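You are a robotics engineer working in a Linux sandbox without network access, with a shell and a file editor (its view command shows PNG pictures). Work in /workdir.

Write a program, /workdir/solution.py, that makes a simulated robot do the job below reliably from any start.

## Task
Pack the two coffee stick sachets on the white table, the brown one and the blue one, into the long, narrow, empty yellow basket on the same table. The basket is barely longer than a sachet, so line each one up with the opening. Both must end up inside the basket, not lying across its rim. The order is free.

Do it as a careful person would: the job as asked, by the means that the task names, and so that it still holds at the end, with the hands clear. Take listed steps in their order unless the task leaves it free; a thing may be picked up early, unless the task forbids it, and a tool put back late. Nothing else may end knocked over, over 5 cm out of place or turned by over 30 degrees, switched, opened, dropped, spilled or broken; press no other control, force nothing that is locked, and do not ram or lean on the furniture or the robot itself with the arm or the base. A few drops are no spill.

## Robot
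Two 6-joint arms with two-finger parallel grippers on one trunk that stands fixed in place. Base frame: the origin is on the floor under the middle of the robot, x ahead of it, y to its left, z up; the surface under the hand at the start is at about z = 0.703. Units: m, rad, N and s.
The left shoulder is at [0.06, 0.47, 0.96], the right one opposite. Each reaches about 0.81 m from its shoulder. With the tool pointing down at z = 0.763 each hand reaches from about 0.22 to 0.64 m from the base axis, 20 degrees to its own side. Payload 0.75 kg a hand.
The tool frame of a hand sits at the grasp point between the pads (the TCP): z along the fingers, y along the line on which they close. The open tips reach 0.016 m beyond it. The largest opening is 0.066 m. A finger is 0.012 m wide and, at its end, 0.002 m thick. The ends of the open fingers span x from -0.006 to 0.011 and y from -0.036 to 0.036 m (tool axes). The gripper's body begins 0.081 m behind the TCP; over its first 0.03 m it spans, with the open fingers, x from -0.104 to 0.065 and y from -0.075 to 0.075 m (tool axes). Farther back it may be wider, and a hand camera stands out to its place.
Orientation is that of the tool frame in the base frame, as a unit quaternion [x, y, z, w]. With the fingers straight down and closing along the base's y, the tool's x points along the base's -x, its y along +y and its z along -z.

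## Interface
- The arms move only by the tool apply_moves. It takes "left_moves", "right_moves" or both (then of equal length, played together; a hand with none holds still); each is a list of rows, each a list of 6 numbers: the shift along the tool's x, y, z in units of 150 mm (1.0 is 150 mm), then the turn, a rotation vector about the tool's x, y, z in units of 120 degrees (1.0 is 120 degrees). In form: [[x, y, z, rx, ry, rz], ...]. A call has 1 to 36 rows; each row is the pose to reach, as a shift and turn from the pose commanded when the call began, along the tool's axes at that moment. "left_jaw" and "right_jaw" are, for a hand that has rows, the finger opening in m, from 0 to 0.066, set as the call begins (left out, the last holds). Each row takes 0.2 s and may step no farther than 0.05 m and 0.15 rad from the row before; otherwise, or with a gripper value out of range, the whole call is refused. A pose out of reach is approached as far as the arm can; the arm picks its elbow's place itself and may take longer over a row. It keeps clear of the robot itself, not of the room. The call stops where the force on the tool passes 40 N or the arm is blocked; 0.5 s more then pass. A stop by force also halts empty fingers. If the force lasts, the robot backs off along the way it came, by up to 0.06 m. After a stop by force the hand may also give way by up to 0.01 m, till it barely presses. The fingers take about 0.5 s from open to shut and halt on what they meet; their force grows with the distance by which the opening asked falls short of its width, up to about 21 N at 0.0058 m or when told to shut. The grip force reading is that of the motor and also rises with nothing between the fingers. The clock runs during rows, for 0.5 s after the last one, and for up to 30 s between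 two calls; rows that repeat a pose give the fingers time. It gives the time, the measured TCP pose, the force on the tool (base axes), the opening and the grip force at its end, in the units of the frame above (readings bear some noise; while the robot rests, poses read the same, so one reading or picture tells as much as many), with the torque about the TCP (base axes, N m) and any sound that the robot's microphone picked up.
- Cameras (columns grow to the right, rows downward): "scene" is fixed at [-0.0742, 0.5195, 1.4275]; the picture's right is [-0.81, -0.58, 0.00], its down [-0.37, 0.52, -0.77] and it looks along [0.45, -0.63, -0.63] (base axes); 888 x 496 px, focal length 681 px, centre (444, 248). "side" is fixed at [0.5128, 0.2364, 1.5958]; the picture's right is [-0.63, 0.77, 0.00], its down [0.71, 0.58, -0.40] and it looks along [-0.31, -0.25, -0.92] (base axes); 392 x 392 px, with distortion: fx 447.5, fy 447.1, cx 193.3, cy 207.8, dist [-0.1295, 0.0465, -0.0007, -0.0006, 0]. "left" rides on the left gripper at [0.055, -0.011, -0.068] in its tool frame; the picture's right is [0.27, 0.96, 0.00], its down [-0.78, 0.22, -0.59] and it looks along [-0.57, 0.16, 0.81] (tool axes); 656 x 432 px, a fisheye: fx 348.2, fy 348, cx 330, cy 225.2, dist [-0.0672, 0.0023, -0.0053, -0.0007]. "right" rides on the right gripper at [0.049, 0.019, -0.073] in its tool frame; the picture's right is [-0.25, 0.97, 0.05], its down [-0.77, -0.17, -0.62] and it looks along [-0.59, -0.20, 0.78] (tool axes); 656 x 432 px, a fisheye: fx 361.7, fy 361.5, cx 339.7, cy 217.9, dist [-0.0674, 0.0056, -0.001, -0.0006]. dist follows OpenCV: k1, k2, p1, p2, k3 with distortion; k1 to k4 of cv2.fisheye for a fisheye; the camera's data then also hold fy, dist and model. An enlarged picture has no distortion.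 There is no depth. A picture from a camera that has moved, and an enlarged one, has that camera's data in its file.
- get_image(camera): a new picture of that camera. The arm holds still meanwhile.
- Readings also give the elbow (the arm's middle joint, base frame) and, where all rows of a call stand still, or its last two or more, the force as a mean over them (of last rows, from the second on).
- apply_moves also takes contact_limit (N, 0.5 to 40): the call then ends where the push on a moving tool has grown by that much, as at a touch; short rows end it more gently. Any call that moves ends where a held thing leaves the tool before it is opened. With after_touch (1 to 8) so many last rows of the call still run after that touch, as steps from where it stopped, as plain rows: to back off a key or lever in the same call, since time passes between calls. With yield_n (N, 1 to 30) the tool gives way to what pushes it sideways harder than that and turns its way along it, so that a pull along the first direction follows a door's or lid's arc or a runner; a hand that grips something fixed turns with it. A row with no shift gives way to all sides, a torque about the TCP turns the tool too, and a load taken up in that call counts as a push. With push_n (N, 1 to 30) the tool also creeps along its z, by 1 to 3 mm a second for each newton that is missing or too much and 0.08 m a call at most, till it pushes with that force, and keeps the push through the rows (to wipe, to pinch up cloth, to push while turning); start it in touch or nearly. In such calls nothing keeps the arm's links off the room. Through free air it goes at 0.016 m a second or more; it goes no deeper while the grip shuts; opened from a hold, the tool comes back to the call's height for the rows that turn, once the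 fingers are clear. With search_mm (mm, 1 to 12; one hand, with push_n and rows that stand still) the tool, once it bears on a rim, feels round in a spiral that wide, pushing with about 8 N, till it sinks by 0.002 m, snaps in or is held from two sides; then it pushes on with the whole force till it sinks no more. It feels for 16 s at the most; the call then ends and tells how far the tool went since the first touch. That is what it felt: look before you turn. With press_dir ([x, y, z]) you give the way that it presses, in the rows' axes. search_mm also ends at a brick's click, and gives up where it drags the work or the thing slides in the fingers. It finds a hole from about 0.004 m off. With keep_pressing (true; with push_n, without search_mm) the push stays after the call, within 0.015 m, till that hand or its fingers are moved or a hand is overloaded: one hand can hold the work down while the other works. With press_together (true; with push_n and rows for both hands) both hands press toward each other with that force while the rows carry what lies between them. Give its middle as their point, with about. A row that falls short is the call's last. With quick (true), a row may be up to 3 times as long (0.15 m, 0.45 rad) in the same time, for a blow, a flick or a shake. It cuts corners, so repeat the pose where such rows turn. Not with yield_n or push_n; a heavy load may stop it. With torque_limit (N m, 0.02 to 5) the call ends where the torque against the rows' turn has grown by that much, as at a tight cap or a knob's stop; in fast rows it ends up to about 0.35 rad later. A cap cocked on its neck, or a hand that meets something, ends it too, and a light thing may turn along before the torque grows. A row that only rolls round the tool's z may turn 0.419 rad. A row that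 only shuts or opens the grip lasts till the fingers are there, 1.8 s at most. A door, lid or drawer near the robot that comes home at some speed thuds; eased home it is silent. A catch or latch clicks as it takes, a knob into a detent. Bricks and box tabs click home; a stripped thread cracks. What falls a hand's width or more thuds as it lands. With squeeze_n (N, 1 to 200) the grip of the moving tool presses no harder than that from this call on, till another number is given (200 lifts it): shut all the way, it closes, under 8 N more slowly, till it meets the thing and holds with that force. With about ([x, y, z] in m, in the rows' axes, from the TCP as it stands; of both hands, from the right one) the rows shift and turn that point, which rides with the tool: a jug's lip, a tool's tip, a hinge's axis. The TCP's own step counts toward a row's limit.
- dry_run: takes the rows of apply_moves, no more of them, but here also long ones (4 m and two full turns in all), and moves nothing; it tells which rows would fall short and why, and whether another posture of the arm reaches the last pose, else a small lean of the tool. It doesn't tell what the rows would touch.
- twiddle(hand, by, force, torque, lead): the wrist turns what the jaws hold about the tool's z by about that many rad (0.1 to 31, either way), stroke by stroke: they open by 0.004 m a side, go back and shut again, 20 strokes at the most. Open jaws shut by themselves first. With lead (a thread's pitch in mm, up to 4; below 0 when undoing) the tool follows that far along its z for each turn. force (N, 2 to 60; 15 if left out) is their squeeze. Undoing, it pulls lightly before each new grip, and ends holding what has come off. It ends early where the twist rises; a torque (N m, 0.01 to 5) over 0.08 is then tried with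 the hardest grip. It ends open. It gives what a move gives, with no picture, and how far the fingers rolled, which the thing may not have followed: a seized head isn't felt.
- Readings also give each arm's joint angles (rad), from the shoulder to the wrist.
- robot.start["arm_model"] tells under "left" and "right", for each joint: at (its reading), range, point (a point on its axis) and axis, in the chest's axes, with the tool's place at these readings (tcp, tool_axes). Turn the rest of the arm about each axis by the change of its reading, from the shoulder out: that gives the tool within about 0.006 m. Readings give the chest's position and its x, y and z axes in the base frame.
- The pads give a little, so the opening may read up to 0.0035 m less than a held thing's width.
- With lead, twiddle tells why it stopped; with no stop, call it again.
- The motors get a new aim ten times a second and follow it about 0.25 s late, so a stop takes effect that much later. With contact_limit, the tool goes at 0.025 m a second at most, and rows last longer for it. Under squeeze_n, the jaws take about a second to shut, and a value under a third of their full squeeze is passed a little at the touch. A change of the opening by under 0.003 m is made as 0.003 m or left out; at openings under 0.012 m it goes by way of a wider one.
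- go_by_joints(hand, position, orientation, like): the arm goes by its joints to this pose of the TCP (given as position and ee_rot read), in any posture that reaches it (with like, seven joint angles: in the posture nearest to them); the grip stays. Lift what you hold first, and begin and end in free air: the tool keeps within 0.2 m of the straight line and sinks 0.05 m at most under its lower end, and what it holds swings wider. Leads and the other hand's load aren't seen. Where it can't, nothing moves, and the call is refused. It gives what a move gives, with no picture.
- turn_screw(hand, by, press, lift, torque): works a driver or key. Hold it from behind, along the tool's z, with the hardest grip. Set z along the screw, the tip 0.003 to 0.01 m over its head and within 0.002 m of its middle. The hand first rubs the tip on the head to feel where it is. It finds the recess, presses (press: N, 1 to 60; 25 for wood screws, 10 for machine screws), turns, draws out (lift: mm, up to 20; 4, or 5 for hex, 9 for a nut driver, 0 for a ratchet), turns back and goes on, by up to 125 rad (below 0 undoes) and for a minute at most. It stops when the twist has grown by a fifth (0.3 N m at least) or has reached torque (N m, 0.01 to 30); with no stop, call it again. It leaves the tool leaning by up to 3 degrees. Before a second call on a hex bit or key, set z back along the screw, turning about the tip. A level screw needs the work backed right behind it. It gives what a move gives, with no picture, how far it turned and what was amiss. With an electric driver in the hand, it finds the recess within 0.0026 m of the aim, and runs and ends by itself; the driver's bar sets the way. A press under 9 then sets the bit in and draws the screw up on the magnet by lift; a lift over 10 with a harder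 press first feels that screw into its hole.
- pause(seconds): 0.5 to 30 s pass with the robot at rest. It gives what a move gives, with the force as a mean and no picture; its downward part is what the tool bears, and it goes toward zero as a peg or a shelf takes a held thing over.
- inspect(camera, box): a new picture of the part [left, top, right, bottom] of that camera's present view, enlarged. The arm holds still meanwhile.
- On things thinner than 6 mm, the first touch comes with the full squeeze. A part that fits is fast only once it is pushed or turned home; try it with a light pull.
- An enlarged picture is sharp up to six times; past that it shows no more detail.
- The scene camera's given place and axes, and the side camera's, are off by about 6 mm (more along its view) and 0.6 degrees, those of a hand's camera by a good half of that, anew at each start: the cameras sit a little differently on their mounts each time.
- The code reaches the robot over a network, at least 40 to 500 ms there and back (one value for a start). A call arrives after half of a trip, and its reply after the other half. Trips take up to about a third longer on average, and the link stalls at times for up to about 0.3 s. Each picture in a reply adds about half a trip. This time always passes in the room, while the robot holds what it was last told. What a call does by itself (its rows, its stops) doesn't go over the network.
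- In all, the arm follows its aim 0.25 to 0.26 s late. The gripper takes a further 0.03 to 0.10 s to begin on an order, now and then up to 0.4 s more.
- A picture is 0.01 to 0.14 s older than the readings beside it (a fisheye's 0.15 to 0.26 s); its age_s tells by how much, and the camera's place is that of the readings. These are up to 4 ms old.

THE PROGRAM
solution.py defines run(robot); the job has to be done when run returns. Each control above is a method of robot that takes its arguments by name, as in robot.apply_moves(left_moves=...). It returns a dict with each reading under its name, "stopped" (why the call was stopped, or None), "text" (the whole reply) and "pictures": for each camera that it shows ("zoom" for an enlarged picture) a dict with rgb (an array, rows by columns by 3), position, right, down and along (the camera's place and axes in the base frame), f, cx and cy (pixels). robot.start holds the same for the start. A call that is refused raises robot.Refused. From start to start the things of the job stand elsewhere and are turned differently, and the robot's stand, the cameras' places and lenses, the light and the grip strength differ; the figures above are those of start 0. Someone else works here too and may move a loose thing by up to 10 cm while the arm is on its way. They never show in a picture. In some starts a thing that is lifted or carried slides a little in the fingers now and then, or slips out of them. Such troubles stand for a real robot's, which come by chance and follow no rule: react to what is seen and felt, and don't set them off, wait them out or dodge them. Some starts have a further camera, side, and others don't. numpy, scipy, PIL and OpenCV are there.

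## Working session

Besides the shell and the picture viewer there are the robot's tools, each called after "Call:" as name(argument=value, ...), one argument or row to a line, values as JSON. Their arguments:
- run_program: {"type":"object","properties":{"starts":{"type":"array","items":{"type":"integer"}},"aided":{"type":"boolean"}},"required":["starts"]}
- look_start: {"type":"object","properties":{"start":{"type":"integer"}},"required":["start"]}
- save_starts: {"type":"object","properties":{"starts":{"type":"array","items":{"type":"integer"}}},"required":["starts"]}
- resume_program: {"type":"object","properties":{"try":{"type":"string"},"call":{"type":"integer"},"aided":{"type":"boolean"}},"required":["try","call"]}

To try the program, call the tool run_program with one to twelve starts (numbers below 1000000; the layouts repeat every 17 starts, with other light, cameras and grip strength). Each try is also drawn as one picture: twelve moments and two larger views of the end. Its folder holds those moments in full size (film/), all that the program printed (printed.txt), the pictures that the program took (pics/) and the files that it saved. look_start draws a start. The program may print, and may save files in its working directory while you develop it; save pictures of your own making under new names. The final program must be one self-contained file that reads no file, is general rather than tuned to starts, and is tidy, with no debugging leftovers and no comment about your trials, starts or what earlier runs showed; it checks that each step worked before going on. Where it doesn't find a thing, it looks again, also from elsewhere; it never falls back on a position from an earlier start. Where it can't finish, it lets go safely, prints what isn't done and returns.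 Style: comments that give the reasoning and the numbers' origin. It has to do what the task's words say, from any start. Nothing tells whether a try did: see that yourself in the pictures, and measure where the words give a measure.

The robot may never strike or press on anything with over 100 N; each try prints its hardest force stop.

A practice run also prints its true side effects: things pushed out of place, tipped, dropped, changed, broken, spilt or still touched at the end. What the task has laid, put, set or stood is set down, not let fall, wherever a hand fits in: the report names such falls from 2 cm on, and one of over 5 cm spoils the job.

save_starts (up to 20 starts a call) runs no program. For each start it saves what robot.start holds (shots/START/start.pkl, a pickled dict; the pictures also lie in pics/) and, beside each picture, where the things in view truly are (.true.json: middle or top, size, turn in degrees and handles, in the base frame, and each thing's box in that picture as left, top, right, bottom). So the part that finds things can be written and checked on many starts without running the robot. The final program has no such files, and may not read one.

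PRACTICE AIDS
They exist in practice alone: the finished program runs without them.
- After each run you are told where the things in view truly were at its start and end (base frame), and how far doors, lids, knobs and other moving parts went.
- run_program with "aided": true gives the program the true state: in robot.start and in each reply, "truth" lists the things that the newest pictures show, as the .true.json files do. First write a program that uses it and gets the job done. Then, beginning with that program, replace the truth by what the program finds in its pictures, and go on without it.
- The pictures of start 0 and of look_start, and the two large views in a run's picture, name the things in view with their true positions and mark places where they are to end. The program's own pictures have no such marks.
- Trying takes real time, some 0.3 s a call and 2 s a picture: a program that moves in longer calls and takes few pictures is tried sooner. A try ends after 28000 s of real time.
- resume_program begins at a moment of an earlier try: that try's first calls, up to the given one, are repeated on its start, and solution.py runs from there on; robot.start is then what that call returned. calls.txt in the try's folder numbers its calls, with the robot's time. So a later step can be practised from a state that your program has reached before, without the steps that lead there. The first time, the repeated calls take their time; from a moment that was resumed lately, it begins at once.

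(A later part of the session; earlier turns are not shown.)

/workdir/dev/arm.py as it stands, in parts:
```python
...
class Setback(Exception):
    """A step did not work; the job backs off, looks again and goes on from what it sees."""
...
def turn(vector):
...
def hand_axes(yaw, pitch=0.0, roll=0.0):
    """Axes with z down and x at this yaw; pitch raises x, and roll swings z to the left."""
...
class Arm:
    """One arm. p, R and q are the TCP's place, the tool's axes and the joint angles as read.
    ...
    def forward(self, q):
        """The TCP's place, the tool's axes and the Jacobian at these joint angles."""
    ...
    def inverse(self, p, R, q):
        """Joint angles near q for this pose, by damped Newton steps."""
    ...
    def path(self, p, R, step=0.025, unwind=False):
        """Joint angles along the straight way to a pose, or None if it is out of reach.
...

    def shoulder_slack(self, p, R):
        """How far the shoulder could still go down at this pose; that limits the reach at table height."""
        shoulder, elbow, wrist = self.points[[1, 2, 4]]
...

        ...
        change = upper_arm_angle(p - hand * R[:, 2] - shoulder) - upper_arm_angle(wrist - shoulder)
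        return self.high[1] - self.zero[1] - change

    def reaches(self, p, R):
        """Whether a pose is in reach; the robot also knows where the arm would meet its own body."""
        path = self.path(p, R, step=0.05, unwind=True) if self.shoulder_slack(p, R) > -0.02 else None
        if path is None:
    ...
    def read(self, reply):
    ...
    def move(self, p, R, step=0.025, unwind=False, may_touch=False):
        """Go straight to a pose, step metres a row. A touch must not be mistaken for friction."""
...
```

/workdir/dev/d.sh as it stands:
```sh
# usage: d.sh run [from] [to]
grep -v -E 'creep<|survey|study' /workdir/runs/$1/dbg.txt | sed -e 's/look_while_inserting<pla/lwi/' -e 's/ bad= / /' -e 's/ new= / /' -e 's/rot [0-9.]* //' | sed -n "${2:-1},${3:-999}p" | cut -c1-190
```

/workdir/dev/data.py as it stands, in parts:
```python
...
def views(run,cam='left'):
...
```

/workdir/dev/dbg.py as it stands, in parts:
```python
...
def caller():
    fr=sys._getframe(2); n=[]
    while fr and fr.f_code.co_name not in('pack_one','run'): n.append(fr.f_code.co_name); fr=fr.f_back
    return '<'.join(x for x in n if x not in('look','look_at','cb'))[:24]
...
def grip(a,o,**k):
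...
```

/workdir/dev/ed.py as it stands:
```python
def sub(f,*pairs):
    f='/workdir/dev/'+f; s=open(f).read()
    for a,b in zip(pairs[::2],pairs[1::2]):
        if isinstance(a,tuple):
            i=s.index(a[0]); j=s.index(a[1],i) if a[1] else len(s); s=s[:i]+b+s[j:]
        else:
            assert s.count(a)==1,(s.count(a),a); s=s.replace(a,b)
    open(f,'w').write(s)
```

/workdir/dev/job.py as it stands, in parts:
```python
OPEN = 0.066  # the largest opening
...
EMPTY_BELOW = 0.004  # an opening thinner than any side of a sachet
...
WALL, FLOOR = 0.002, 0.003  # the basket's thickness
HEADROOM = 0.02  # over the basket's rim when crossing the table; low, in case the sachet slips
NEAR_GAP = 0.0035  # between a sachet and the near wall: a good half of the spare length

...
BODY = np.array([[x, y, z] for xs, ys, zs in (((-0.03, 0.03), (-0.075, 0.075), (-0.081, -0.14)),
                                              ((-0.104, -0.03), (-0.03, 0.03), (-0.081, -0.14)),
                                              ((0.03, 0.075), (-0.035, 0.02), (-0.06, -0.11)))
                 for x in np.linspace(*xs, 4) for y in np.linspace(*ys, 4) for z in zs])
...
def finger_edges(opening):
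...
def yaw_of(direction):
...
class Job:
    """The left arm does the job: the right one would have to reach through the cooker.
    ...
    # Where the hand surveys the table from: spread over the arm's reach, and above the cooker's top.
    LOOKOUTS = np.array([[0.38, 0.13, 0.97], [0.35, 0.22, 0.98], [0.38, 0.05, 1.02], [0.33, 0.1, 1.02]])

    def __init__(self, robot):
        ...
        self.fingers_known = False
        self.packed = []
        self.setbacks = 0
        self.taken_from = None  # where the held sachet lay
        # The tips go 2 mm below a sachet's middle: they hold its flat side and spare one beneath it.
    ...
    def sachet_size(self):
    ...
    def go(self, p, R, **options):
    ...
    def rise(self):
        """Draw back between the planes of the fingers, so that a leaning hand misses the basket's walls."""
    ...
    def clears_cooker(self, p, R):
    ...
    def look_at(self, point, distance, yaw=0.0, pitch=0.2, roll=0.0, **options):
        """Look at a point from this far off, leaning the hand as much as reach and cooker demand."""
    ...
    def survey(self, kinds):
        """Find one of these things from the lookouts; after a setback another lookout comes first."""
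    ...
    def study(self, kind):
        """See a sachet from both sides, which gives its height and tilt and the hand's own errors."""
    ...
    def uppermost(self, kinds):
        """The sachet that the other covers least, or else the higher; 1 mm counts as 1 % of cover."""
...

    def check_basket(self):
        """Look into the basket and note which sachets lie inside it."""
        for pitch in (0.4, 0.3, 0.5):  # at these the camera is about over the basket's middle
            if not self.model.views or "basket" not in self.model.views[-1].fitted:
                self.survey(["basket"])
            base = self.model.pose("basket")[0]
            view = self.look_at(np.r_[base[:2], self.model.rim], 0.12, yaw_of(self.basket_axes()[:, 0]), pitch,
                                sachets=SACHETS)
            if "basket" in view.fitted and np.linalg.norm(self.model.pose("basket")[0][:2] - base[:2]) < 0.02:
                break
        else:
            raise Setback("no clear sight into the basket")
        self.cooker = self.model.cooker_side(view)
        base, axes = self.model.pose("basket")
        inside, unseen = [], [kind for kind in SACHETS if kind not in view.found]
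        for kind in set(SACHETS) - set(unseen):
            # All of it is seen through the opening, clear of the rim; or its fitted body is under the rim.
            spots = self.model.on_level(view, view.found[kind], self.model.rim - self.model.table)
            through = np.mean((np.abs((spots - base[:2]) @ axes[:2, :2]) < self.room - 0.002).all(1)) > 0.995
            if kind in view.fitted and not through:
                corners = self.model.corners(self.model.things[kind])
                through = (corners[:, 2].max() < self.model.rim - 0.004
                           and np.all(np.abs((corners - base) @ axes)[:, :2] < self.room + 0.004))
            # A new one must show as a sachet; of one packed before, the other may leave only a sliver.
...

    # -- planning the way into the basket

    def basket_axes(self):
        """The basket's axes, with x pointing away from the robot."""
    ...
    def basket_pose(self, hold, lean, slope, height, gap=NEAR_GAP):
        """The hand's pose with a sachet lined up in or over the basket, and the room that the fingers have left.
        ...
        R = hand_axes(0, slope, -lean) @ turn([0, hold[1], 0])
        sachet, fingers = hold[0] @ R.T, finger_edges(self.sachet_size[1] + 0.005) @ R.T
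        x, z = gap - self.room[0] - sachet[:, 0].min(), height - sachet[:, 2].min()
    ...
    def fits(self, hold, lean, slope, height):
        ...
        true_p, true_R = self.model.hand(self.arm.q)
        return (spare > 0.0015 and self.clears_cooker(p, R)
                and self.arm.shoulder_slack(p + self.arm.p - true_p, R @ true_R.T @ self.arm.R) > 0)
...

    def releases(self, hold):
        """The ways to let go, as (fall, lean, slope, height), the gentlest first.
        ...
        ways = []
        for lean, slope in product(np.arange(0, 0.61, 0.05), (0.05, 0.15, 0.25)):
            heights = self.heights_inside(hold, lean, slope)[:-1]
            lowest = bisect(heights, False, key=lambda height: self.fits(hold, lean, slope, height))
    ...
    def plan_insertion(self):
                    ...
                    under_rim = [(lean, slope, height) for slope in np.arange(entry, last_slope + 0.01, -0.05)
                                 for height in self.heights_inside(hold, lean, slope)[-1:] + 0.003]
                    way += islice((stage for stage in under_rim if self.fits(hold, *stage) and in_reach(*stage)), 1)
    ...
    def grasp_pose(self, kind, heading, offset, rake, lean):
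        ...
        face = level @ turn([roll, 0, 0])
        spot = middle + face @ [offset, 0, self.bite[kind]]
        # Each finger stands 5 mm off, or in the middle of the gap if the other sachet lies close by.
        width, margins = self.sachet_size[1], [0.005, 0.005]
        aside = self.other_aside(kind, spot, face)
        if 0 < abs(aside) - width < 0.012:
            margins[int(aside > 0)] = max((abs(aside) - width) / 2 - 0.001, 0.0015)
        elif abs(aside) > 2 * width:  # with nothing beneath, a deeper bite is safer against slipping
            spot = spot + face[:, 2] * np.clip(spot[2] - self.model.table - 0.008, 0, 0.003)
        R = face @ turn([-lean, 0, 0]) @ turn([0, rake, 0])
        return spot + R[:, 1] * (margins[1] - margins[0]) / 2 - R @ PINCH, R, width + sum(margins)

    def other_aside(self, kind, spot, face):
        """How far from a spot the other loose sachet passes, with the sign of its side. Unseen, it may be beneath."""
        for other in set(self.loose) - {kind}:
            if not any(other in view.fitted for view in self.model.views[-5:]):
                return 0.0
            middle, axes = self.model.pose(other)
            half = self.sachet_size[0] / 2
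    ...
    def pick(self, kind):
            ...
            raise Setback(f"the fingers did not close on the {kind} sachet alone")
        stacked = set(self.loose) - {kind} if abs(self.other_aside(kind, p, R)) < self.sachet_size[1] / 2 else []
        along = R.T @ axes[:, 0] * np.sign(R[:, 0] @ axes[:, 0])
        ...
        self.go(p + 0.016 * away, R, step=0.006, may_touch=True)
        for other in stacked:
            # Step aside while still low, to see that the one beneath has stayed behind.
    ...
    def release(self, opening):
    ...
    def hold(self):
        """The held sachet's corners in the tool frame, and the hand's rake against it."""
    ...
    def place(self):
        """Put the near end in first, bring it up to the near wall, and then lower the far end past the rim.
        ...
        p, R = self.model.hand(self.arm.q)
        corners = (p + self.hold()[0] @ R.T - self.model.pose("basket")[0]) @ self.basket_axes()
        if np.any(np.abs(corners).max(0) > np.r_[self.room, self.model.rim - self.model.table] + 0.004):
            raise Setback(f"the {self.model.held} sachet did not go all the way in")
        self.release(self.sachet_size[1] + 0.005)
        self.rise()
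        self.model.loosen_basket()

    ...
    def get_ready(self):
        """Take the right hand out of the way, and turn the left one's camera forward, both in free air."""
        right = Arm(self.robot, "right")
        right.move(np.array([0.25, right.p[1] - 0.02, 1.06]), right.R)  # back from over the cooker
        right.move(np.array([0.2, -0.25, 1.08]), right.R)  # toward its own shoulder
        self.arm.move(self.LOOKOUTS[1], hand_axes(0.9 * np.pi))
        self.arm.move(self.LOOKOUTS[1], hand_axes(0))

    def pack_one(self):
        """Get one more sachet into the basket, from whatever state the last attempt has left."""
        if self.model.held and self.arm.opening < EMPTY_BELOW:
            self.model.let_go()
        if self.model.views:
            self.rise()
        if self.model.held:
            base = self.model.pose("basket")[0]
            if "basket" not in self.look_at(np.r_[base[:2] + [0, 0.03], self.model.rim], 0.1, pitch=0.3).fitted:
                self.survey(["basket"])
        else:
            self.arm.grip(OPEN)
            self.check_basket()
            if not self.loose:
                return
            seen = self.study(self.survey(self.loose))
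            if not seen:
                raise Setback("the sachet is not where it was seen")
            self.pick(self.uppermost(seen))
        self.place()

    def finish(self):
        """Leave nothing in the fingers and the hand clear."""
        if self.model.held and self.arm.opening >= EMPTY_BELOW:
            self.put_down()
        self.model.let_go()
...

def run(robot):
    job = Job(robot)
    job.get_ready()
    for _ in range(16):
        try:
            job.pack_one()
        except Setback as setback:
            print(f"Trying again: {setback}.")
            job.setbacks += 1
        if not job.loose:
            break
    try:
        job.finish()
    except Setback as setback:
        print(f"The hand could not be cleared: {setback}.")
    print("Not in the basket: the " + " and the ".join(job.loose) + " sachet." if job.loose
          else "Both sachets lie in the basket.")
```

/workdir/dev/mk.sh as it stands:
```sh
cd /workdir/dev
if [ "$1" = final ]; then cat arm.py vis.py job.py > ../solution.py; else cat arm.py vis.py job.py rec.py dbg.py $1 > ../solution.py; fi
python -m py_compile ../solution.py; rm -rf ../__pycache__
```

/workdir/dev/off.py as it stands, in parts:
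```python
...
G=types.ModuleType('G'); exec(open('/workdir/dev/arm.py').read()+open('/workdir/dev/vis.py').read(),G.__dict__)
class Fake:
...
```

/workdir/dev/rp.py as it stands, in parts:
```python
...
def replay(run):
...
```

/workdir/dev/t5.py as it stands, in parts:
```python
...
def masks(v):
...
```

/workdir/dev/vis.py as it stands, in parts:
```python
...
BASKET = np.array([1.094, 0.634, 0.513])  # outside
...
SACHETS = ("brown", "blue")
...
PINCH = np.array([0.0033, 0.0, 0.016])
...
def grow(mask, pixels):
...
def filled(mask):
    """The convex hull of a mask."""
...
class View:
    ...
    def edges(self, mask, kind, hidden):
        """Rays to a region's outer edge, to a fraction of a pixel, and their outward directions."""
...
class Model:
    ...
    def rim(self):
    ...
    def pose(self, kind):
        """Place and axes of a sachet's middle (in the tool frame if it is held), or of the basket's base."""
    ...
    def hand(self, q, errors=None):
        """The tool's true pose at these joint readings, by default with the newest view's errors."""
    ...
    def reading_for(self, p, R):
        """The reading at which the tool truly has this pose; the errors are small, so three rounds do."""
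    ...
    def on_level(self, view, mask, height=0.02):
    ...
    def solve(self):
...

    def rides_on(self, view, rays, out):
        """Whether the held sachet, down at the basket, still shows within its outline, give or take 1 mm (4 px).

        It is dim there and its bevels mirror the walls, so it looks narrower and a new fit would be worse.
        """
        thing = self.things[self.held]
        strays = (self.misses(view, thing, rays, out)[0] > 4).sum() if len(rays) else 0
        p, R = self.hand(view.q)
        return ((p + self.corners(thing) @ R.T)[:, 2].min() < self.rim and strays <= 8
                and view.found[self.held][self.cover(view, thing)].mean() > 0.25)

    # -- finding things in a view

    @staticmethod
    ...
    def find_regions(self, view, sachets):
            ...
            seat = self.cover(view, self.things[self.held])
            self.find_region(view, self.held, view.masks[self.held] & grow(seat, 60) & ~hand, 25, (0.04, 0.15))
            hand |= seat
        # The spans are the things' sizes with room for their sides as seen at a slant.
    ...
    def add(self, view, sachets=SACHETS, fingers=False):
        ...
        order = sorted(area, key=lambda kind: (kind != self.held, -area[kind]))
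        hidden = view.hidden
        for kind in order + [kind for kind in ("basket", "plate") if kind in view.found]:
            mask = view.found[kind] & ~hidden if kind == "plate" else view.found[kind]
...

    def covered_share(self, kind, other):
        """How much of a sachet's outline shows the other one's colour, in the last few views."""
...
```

```bash
cd /workdir/dev && export OMP_NUM_THREADS=1 OPENBLAS_NUM_THREADS=1 && cat > t15.py <<'E'
from rp import *
exec(open('job.py').read(),G.__dict__)
for m,v in replay(sys.argv[1]):
    if len(m.views)==2: cv=v
    if len(m.views)==7: break
j=G.Job(Fake(m.st)); j.model=m; j.arm=m.arm; j.arm.q=v.q; j.arm.p,j.arm.R,_=j.arm.forward(v.q); j.cooker=m.cooker_side(cv); b=m.pose('basket')[0]
print(b,m.length,m.rim-m.table,'wall',b[1]-np.polyval(j.cooker,b[0]),j.arm.high)
a=j.arm; sh,el,wr=a.points[[1,2,4]]; print(np.linalg.norm([el-sh,wr-el,a.tcp-wr],axis=1),sh,a.low,a.zero)
for off,rake in((0,0),(0,.15),(0,.3),(0,.45),(0,.6),(-0.015,0.15),(-0.015,0.45),(-0.03,0),(-0.04,-0.15)):
    h=(G.PINCH+(G.SACHET_POINTS*m.length-[off,0,0.004])@G.turn([0,rake,0]),rake)
    o='%.3f %.2f:'%(off,rake)
    for lean in(.1,.3,.4,.5,.6,.7):
        H=([H for H in np.arange(0.004,0.09,0.001) if j.basket_pose(h,lean,0.05,m.table+H)[2]>0.0015]+[0.09])[0]
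        p,R,sp=j.basket_pose(h,lean,0.05,m.table+H); P,Q=m.reading_for(p,R); B=p+G.BODY@R.T; q=a.inverse(P,Q,a.q)
        o+=' | H%.0f s%.0f q%.2f c%.0f'%(H*1e3,1e3*np.linalg.norm(P-np.linalg.norm(a.tcp-wr)*Q[:,2]-sh),q[1],1e3*(B[:,1]-np.polyval(j.cooker,B[:,0])).min())
    print(o)
E
python t15.py 011_start15
```

```text
[ 0.494 -0.065  0.702] 0.1088970531185519 0.05586418824981709 wall 0.05800000000000001 [3.024 1.192 3.077 3.024 2.169 3.024]
[0.306 0.3   0.2  ] [0.06 0.47 0.96] [-3.024 -1.785  0.065 -3.024 -1.803 -3.024] [0.605 0.231 1.491 0.001 1.434 0.602]
0.000 0.00: | H16 s671 q1.99 c-19 | H21 s641 q1.21 c-6 | H25 s625 q1.16 c2 | H31 s609 q1.40 c13 | H35 s594 q1.25 c24 | H40 s580 q1.17 c35
0.000 0.15: | H20 s658 q1.35 c-23 | H24 s627 q1.15 c-12 | H28 s612 q1.71 c-4 | H33 s596 q1.25 c7 | H37 s581 q1.16 c17 | H42 s568 q1.11 c27
0.000 0.30: | H25 s647 q1.27 c-27 | H29 s617 q1.55 c-16 | H31 s602 q1.33 c-9 | H35 s588 q1.20 c-1 | H41 s572 q1.12 c10 | H45 s559 q1.08 c19
0.000 0.45: | H30 s643 q1.69 c-33 | H33 s611 q1.43 c-22 | H36 s597 q1.28 c-15 | H40 s583 q1.19 c-8 | H44 s569 q1.13 c1 | H48 s556 q1.08 c7
0.000 0.60: | H35 s634 q1.60 c-38 | H39 s609 q1.43 c-27 | H41 s596 q1.29 c-22 | H45 s583 q1.21 c-15 | H49 s570 q1.15 c-9 | H53 s558 q1.11 c-6
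-0.015 0.15: | H21 s651 q1.30 c-27 | H24 s623 q1.70 c-15 | H28 s606 q1.41 c-8 | H34 s590 q1.21 c3 | H38 s575 q1.13 c13 | H43 s560 q1.08 c24
-0.015 0.45: | H30 s634 q1.21 c-37 | H35 s606 q1.45 c-25 | H38 s591 q1.23 c-18 | H42 s577 q1.15 c-10 | H46 s563 q1.09 c-1 | H50 s550 q1.06 c5
-0.030 0.00: | H18 s658 q1.36 c-27 | H23 s628 q1.15 c-14 | H27 s612 q1.72 c-6 | H32 s595 q1.25 c5 | H37 s581 q1.16 c16 | H41 s567 q1.10 c27
-0.040 -0.15: | H19 s661 q1.39 c-25 | H24 s638 q1.79 c-11 | H28 s620 q1.11 c-2 | H32 s606 q1.43 c8 | H36 s592 q1.23 c19 | H41 s578 q1.15 c31
```

```bash
cd /workdir && sh dev/d.sh 011_start6 1 48; python dev/mv.py 011_start6 | head -30
```

```text
V1 c10 check_basket fit=ba,bl,br,pl br 467 146 12 0.06 0.01 -0.08 bl 465 166 10 3.20 0.01 0.03 true 472 144 12 t12;471 165 9 t0
PACKED []
   grip 20.0 -> 20.2 0.1
GRASP brown 1.00 0.05 -0.01 (0.015, 0.0, 0.0) cpu 0.3 L 108.3 wall 62/64
   grip 26.8 -> 26.6 0.0
V7 c29 pick fit=ba,bl,br,pl br 473 148 12 0.04 0.01 -0.17 bl 472 168 9 3.18 -0.01 0.06 true 472 144 12 t12;471 165 9 t0
V8 c33 pick fit=ba,bl,br,pl br 473 148 12 0.04 0.00 -0.19 bl 472 169 9 3.18 0.00 0.04 true 472 144 12 t12;471 165 9 t0
   go pick z 25.7 err 3.0 -1.8 5.4 q 0.89 0.81 -2.64 w 26.6 
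   grip 0.0 -> 0.0 4.8
   grip 0.0 -> 0.0 5.1
   grip 26.8 -> 26.6 0.1
SETBACK the fingers did not close on the brown sachet alone
V9 c42 check_basket fit=ba,bl,br bad=pl br 472 148 12 0.05 -0.00 -0.19 bl 471 169 9 3.19 0.01 0.07 true 474 153 11 t11;472 174 10 t0
PACKED []
GRASP blue 1.00 0.09 -0.01 (0.015, 0.0, 0.0) cpu 0.3 L 108.7 wall 63/64
   grip 26.9 -> 27.0 0.1
V13 c55 pick fit=ba,bl,br,pl br 475 156 12 0.10 -0.00 -0.12 bl 474 177 8 0.09 0.01 -0.01 true 474 153 11 t11;472 174 10 t0
V14 c59 pick fit=ba,bl,br,pl br 475 156 11 0.09 0.01 -0.13 bl 473 177 8 0.09 0.02 0.01 true 474 153 11 t11;472 174 10 t0
   go pick z 21.6 err 3.4 -2.1 6.6 q 0.92 0.96 -2.45 w 26.6 
   grip 0.0 -> 0.0 8.1
   grip 0.0 -> 0.0 8.4
   grip 26.9 -> 27.0 0.0
SETBACK the fingers did not close on the blue sachet alone
V15 c68 check_basket fit=ba,bl,br,pl br 475 156 11 0.09 0.00 -0.14 bl 474 177 8 0.09 0.01 0.01 true 477 150 11 t11;475 171 9 t0
PACKED []
GRASP brown 1.00 0.10 0.00 (0.015, 0.0, 0.0) cpu 0.3 L 108.3 wall 63/64
   grip 26.8 -> 27.4 0.2
V19 c81 pick fit=ba,bl,br,pl br 476 155 11 0.10 0.00 -0.15 bl 475 176 8 0.10 0.01 0.01 true 477 150 11 t11;475 171 9 t0
V20 c83 pick fit=ba,bl,br,pl br 476 155 11 0.10 0.01 -0.14 bl 475 176 8 0.10 0.01 -0.05 true 477 150 11 t11;475 171 9 t0
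   go pick z 23.4 err 2.0 -1.1 6.0 q 0.91 0.84 -2.54 w 27.4 
   grip 0.0 -> 18.7 4.9
   grip 0.0 -> 18.7 5.3
   go pick z 44.9 err 1.4 -1.7 -0.7 q 0.88 0.86 -2.54 w 19.1 
V21 c89 pick fit=ba,bl,br,pl new=bl,pl held -9.2 0.3 18.2 | 0.00 -0.03 -0.01 rel 41.3 156.1 77.4 true 40.7 156.2 79.0 tilt 10 dyaw 7 B 441 -5 693 t0
   plan lean 0.25 0.35@41 0.35@11 0.25@8 wall 62/64 cpu 0.1
V22 c95 place fit=ba,bl,br,pl held -9.0 0.5 18.3 | 0.01 -0.04 -0.01 rel 18.7 3.5 97.3 true 17.9 4.5 98.0 tilt 26 dyaw -5 B 441 -5 693 t0
   plan lean 0.30 0.35@41 0.35@9 0.25@8 wall 62/64 cpu 0.1
V23 c102 lwi fit=ba,br,pl bad=bl held -9.1 0.5 18.3 | 0.01 -0.04 -0.01 rel 0.2 -0.7 65.3 true -2.0 -0.0 65.0 tilt 29 dyaw -6 B 441 -5 693 t0 R127/1.0
V24 c104 lwi fit=ba,br,pl bad=bl held -9.0 0.5 18.3 | 0.01 -0.04 -0.01 rel -2.2 -0.4 62.6 true -4.0 -0.0 63.0 tilt 29 dyaw -6 B 441 -5 693 t0 R118/1.0
   go place z 51.7 err -0.8 2.6 -0.9 q 0.92 0.48 -2.07 w 19.1 
   go place z 45.6 err -1.8 2.5 -0.7 q 0.96 0.59 -2.26 w 18.7 
V25 c107 place fit=ba,br,pl held -9.1 0.5 18.4 | 0.01 -0.04 -0.01 rel -0.8 -13.1 27.1 true -2.7 -12.1 27.0 tilt 24 dyaw -4 B 439 -5 693 t0 R47/1.0
   grip 25.4 -> 24.8 0.0
V26 c113 check_basket fit=ba,bl,br,pl br 444 -12 11 -0.02 0.12 -0.00 bl 482 168 8 0.11 0.01 -0.08 true 440 -16 8 t0;480 165 9 t0
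PACKED ['brown']
GRASP blue 0.99 0.11 -0.01 (0.015, 0.0, 0.0) cpu 0.2 L 108.6 wall 64/65
   grip 30.4 -> 29.5 0.1
V30 c126 pick fit=ba,bl,pl bl 482 168 8 0.11 0.01 -0.06 true 440 -16 8 t0;480 165 9 t0
011_start6 ue plate c34-35 [3, -2, 0, -1]; ue plate c36-37 [-1, 8, 0, 1]; ue plate c59-60 [3, -1, 0, 0]; ue plate c60-61 [-2, 12, 0, 0]; ue plate c62-63 [2, -13, 0, 0]; ue plate c83-84 [3, -3, 0, 0]; ue plate c130-131 [2, -3, 0, 0]
```

```bash
cd /workdir && cat > /tmp/e1.py <<'E'
import sys; sys.path.insert(0,'dev')
from ed import sub
sub('job.py',
"        self.packed = []\n",
"        self.handled, self.packed = set(), set()\n",
('    def check_basket(self):','    # -- planning the way'),
'''    def check_basket(self):
        """Look into the basket, and note which of the sachets that have been handled lie inside it."""
        for pitch in (0.4, 0.3, 0.5):  # at these the camera is about over the basket's middle
            if not self.model.views or "basket" not in self.model.views[-1].fitted:
                self.survey(["basket"])
            base = self.model.pose("basket")[0]
            view = self.look_at(np.r_[base[:2], self.model.rim], 0.12, yaw_of(self.basket_axes()[:, 0]), pitch,
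                                sachets=SACHETS)
            if "basket" in view.fitted and np.linalg.norm(self.model.pose("basket")[0][:2] - base[:2]) < 0.02:
                break
        else:
            raise Setback("no clear sight into the basket")
        self.cooker = self.model.cooker_side(view)
        base, axes = self.model.pose("basket")
        for kind in self.handled & set(view.found):
            # A sliver proves nothing: it may be a reflection, or all that the other sachet leaves in sight.
            if kind in view.fitted or view.found[kind].sum() > 1500:
                # A sachet that lies on the rim covers it, so one that shows only through the opening is inside.
                spots = self.model.on_level(view, view.found[kind], self.model.rim - self.model.table)
                through = (np.abs((spots - base[:2]) @ axes[:2, :2]) < self.room + WALL / 2).all(1)
                self.packed = self.packed | {kind} if through.mean() > 0.99 else self.packed - {kind}

''',
"finger_edges(self.sachet_size[1] + 0.005) @ R.T","finger_edges(self.sachet_size[1] + LET_GO) @ R.T",
"        self.release(self.sachet_size[1] + 0.005)\n        self.rise()\n        self.model.loosen_basket()",
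"        self.packed.add(self.model.held)\n        self.release(self.sachet_size[1] + LET_GO)\n        self.model.loosen_basket()\n        self.rise()",
"NEAR_GAP = 0.0035","LET_GO = 0.004  # in the basket the fingers open only this much wider than a sachet\nNEAR_GAP = 0.0035",
('        return (spare > 0.0015','    def releases'),
'''        return (spare > 0.0025 and self.clears_cooker(p, R)
                and self.arm.within_range(p + self.arm.p - true_p, R @ true_R.T @ self.arm.R))

    def heights_inside(self, slope):
        """The heights, 2 mm apart, that are above what lies in the basket and have both ends 8 mm under the rim."""
        rest = self.model.table + FLOOR + len(self.packed) * self.sachet_size[2]
        return np.arange(rest + 0.001, self.model.rim - 0.008 - self.sachet_size[0] * np.sin(slope), 0.002)

''',
"np.arange(0, 0.61, 0.05), (0.05, 0.15, 0.25)):\n            heights = self.heights_inside(hold, lean, slope)[:-1]",
"np.arange(0, 0.71, 0.05), (0.0, 0.05, 0.15, 0.25)):\n            heights = self.heights_inside(slope)",
"self.heights_inside(hold, lean, slope)[-1:] + 0.003","self.heights_inside(slope)[-1:] + 0.002",
('        corners = (p + self.hold()[0] @ R.T - self.model.pose("basket")[0])','            raise Setback(f"the {self.model.held} sachet did not go'),
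'''        corners = (p + self.hold()[0] @ R.T - self.model.pose("basket")[0]) @ self.basket_axes()
        higher_end = max(corners[corners[:, 0] * end > 0, 2].min(initial=1.0) for end in (-1, 1)) + self.model.table
        if np.any(np.abs(corners[:, :2]) > self.room + 0.004) or higher_end > self.model.rim - 0.004:
''',
('        spot = middle + face @ [offset, 0, self.bite[kind]]','    def other_aside'),
'''        spot = middle + face @ [offset, 0, self.bite[kind]]
        # Each finger stands 5 mm off, or in the middle of the gap if the other sachet lies close by.
        width, margins = self.sachet_size[1], [0.005, 0.005]
        aside = self.other_aside(kind, spot, face)
        gap = abs(aside) - width
        if -0.003 < gap < 0.012:
            margins[int(aside > 0)] = max(gap / 2 - 0.001, 0.0015)
        if abs(gap) < 0.003:
            # One tip can only enter the groove between the two, so the hand leans to get the other tip lower,
            # unless the sachet is propped up on its neighbour already.
            lean -= np.sign(aside) * -np.clip(0.2 - np.sign(aside) * face[2, 1], 0, 0.2)
        elif gap > 0.003:  # with nothing beneath, a deeper bite is safer against slipping
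            spot = spot + face[:, 2] * np.clip(spot[2] - self.model.table - 0.008, 0, 0.003)
        R = face @ turn([-lean, 0, 0]) @ turn([0, rake, 0])
        return spot + R[:, 1] * (margins[1] - margins[0]) / 2 - R @ PINCH, R, width + sum(margins)

''',
('        stacked = set(self.loose)','        for other in stacked:'),
'''        along, seat = R.T @ axes[:, 0] * np.sign(R[:, 0] @ axes[:, 0]), R.T @ (middle - p)
        aside = self.other_aside(kind, p, R)
        self.model.take(kind, np.r_[seat, 0, -np.arcsin(along[2]), 0])
        self.handled.add(kind)
        self.taken_from = middle
        # If its neighbour has kept the tips from getting down to its middle, the hold only serves to part them.
        shallow = (seat + along * (PINCH[0] - seat[0]) / along[0])[2] > PINCH[2]
        if shallow and abs(abs(aside) - self.sachet_size[1]) < 0.008:
            self.go(p + 0.003 * away - 0.012 * np.sign(aside) * R[:, 1], R, step=0.005, may_touch=True)
            self.release(opening)
            raise Setback("the sachets had to be parted first")
        self.go(p + 0.016 * away, R, step=0.006, may_touch=True)
        stacked = set(self.loose) - {kind} if abs(aside) < self.sachet_size[1] / 2 else []
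''',
('        right = Arm(self.robot, "right")','    def finish'),
'''        right = Arm(self.robot, "right")
        right.move(np.array([0.25, right.p[1] - 0.02, 1.06]), right.R)  # back from over the cooker
        right.move(np.array([0.2, -0.25, 1.08]), right.R)  # toward its own shoulder
        # The left hand's block points at the cartons as yet, so it draws back before it crosses in front of them.
        self.arm.move(np.r_[min(self.arm.p[0], 0.33), self.arm.p[1:]], self.arm.R)
        self.arm.move(self.LOOKOUTS[1], hand_axes(0.9 * np.pi))
        self.arm.move(self.LOOKOUTS[1], hand_axes(0))

    def advance(self):
        """Check the basket and pack one more sachet, from whatever state the last attempt has left."""
        if self.model.held and self.arm.opening < EMPTY_BELOW:
            self.model.let_go()
        if self.model.views:
            self.rise()
        if self.model.held:
            base = self.model.pose("basket")[0]
            if "basket" not in self.look_at(np.r_[base[:2] + [0, 0.03], self.model.rim], 0.1, pitch=0.3).fitted:
                self.survey(["basket"])
        else:
            self.arm.grip(OPEN)
            self.check_basket()
            self.done = not self.loose
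            if self.done:
                return
            seen = self.study(self.survey(self.loose))
            if not seen:
                raise Setback("the sachet is not where it was seen")
            self.pick(self.uppermost(seen))
        self.place()

''',
"        self.setbacks = 0\n","        self.setbacks, self.done = 0, False\n",
"[0.35, 0.22, 0.98]","[0.33, 0.22, 0.98]",
('def run(robot):',None),
'''def run(robot):
    job = Job(robot)
    # Three rounds do it when nothing goes wrong: one for each sachet and one for the last check.
    for step in [job.get_ready] + [job.advance] * 16 + [job.finish]:
        if job.done and step == job.advance:
            continue
        try:
            step()
        except Setback as setback:
            print(f"Setback: {setback}.")
            job.setbacks += 1
    if job.done:
        print("Both sachets lie in the basket.")
    elif job.loose:
        print("Not in the basket: the " + " and the ".join(job.loose) + " sachet.")
    else:
        print("Both sachets were put into the basket, but the last check could not be made.")
''')
sub('job.py',"lean -= np.sign(aside) * -np.clip(","lean += np.sign(aside) * np.clip(")
sub('vis.py',
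('    def rides_on','    # -- finding things'),
'''    def rides_on(self, view, rays, out):
        """Whether the held sachet is down in the basket and shows only within its outline, give or take 1 mm (4 px).

        It is dim there and its bevels mirror the walls, so it looks narrower and a new fit would be worse.
        """
        thing = self.things[self.held]
        p, R = self.hand(view.q)
        corners = p + self.corners(thing) @ R.T
        off_middle = np.linalg.norm((corners.mean(0) - self.pose("basket")[0])[:2])
        strays = (self.misses(view, thing, rays, out)[0] > 4).sum() if len(rays) else 0
        return corners[:, 2].min() < self.rim and off_middle < BASKET[1] * self.length / 2 and strays <= 8

''',
'''            self.find_region(view, self.held, view.masks[self.held] & grow(seat, 60) & ~hand, 25, (0.04, 0.15))
''',
'''            view.found[self.held] = np.zeros_like(seat)  # it hides what is behind it even when too dim to show
            self.find_region(view, self.held, view.masks[self.held] & grow(seat, 60) & ~hand, 25, (0.04, 0.15))
''',
('        hidden = view.hidden\n        for kind in order','    def covered_share'),
'''        hidden, before = view.hidden, dict(self.things)
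        for kind in order + [kind for kind in ("basket", "plate") if kind in view.found]:
            mask = view.found[kind] & ~hidden if kind == "plate" else view.found[kind]
            # Slivers, as of a sachet under the other one, give no pose.
            least = 0.35 * area[order[0]] if kind in area and not self.held else 0
            rays, out = view.edges(mask, kind, grow(hidden, 1)) if mask.sum() > max(least, 400) else ([], [])
            if kind == self.held and self.rides_on(view, rays, out):
                view.fitted.add(kind)
            elif len(rays) >= 20:
                if kind == self.held:
                    self.take(kind, self.values[self.things[kind].slots])
                elif kind not in self.things or self.has_moved(view, self.things[kind], rays, out):
                    self.things[kind] = self.new_thing(view, kind, hidden, rays, out)
                view.sightings.append((self.things[kind], rays, out))
            hidden = hidden | grow(view.found[kind] | (kind == self.held and self.cover(view, self.things[kind])), 4)
        self.solve()
        for thing, rays, out in view.sightings:
            if self.matches(view, thing, rays, out, thing is not before.get(thing.kind)):
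                view.fitted.add(thing.kind)
        # What doesn't match is forgotten, so that a false blob can't displace a known thing.
        self.things = before | {kind: thing for kind, thing in self.things.items() if kind in view.fitted}
        view.sightings = [sighting for sighting in view.sightings if sighting[0].kind in view.fitted]

    def matches(self, view, thing, rays, out, new):
        """Whether the edge points lie on the fitted outline; a thing at a new place must also fill half of it."""
        miss = self.misses(view, thing, rays, out)[0]
        if not len(miss) or np.median(np.abs(miss)) > (5 if thing.in_hand else 2) or np.mean(miss > 5) > 0.1:
            return False
        if thing.in_hand or not new:
            return True
        cover = self.cover(view, thing) & ~view.hidden
        return (filled(view.found[thing.kind]) & cover).sum() > cover.sum() / 2

''')
sub('dbg.py',"'pack_one'","'advance'")
E
python /tmp/e1.py && sh dev/mk.sh && python - <<'E'
import numpy as np,cv2
turn=lambda v:cv2.Rodrigues(np.asarray(v,float))[0]
face=np.diag([1.,-1,-1])
for aside in(1,-1):
    lean=np.sign(aside)*np.clip(0.2-np.sign(aside)*face[2,1],0,0.2); R=face@turn([-lean,0,0])
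    print('aside',aside,'inner tip height',(R[:,1]*aside)[2])
E
python --version
```

```text
aside 1 inner tip height 0.19866933079506122
aside -1 inner tip height 0.19866933079506122
Python 3.13.15
```

```bash
cd /workdir && cat > /tmp/e2.py <<'E'
import sys; sys.path.insert(0,'dev')
from ed import sub
sub('job.py',"(0.0, 0.05, 0.15, 0.25)","(0.05, 0.15, 0.25)")
sub('arm.py','''    def shoulder_slack(self, p, R):
        """How far the shoulder could still go down at this pose; that limits the reach at table height."""''',
'''    def within_range(self, p, R):
        """Whether the shoulder goes down far enough for this pose; that limits the reach at table height."""''',
"        return self.high[1] - self.zero[1] - change\n","        return self.zero[1] + change < self.high[1] + 0.02  # a quick test, so it errs toward yes\n",
"if self.shoulder_slack(p, R) > -0.02 else None","if self.within_range(p, R) else None")
E
python /tmp/e2.py && sh dev/mk.sh
```

```text
(no output)
```

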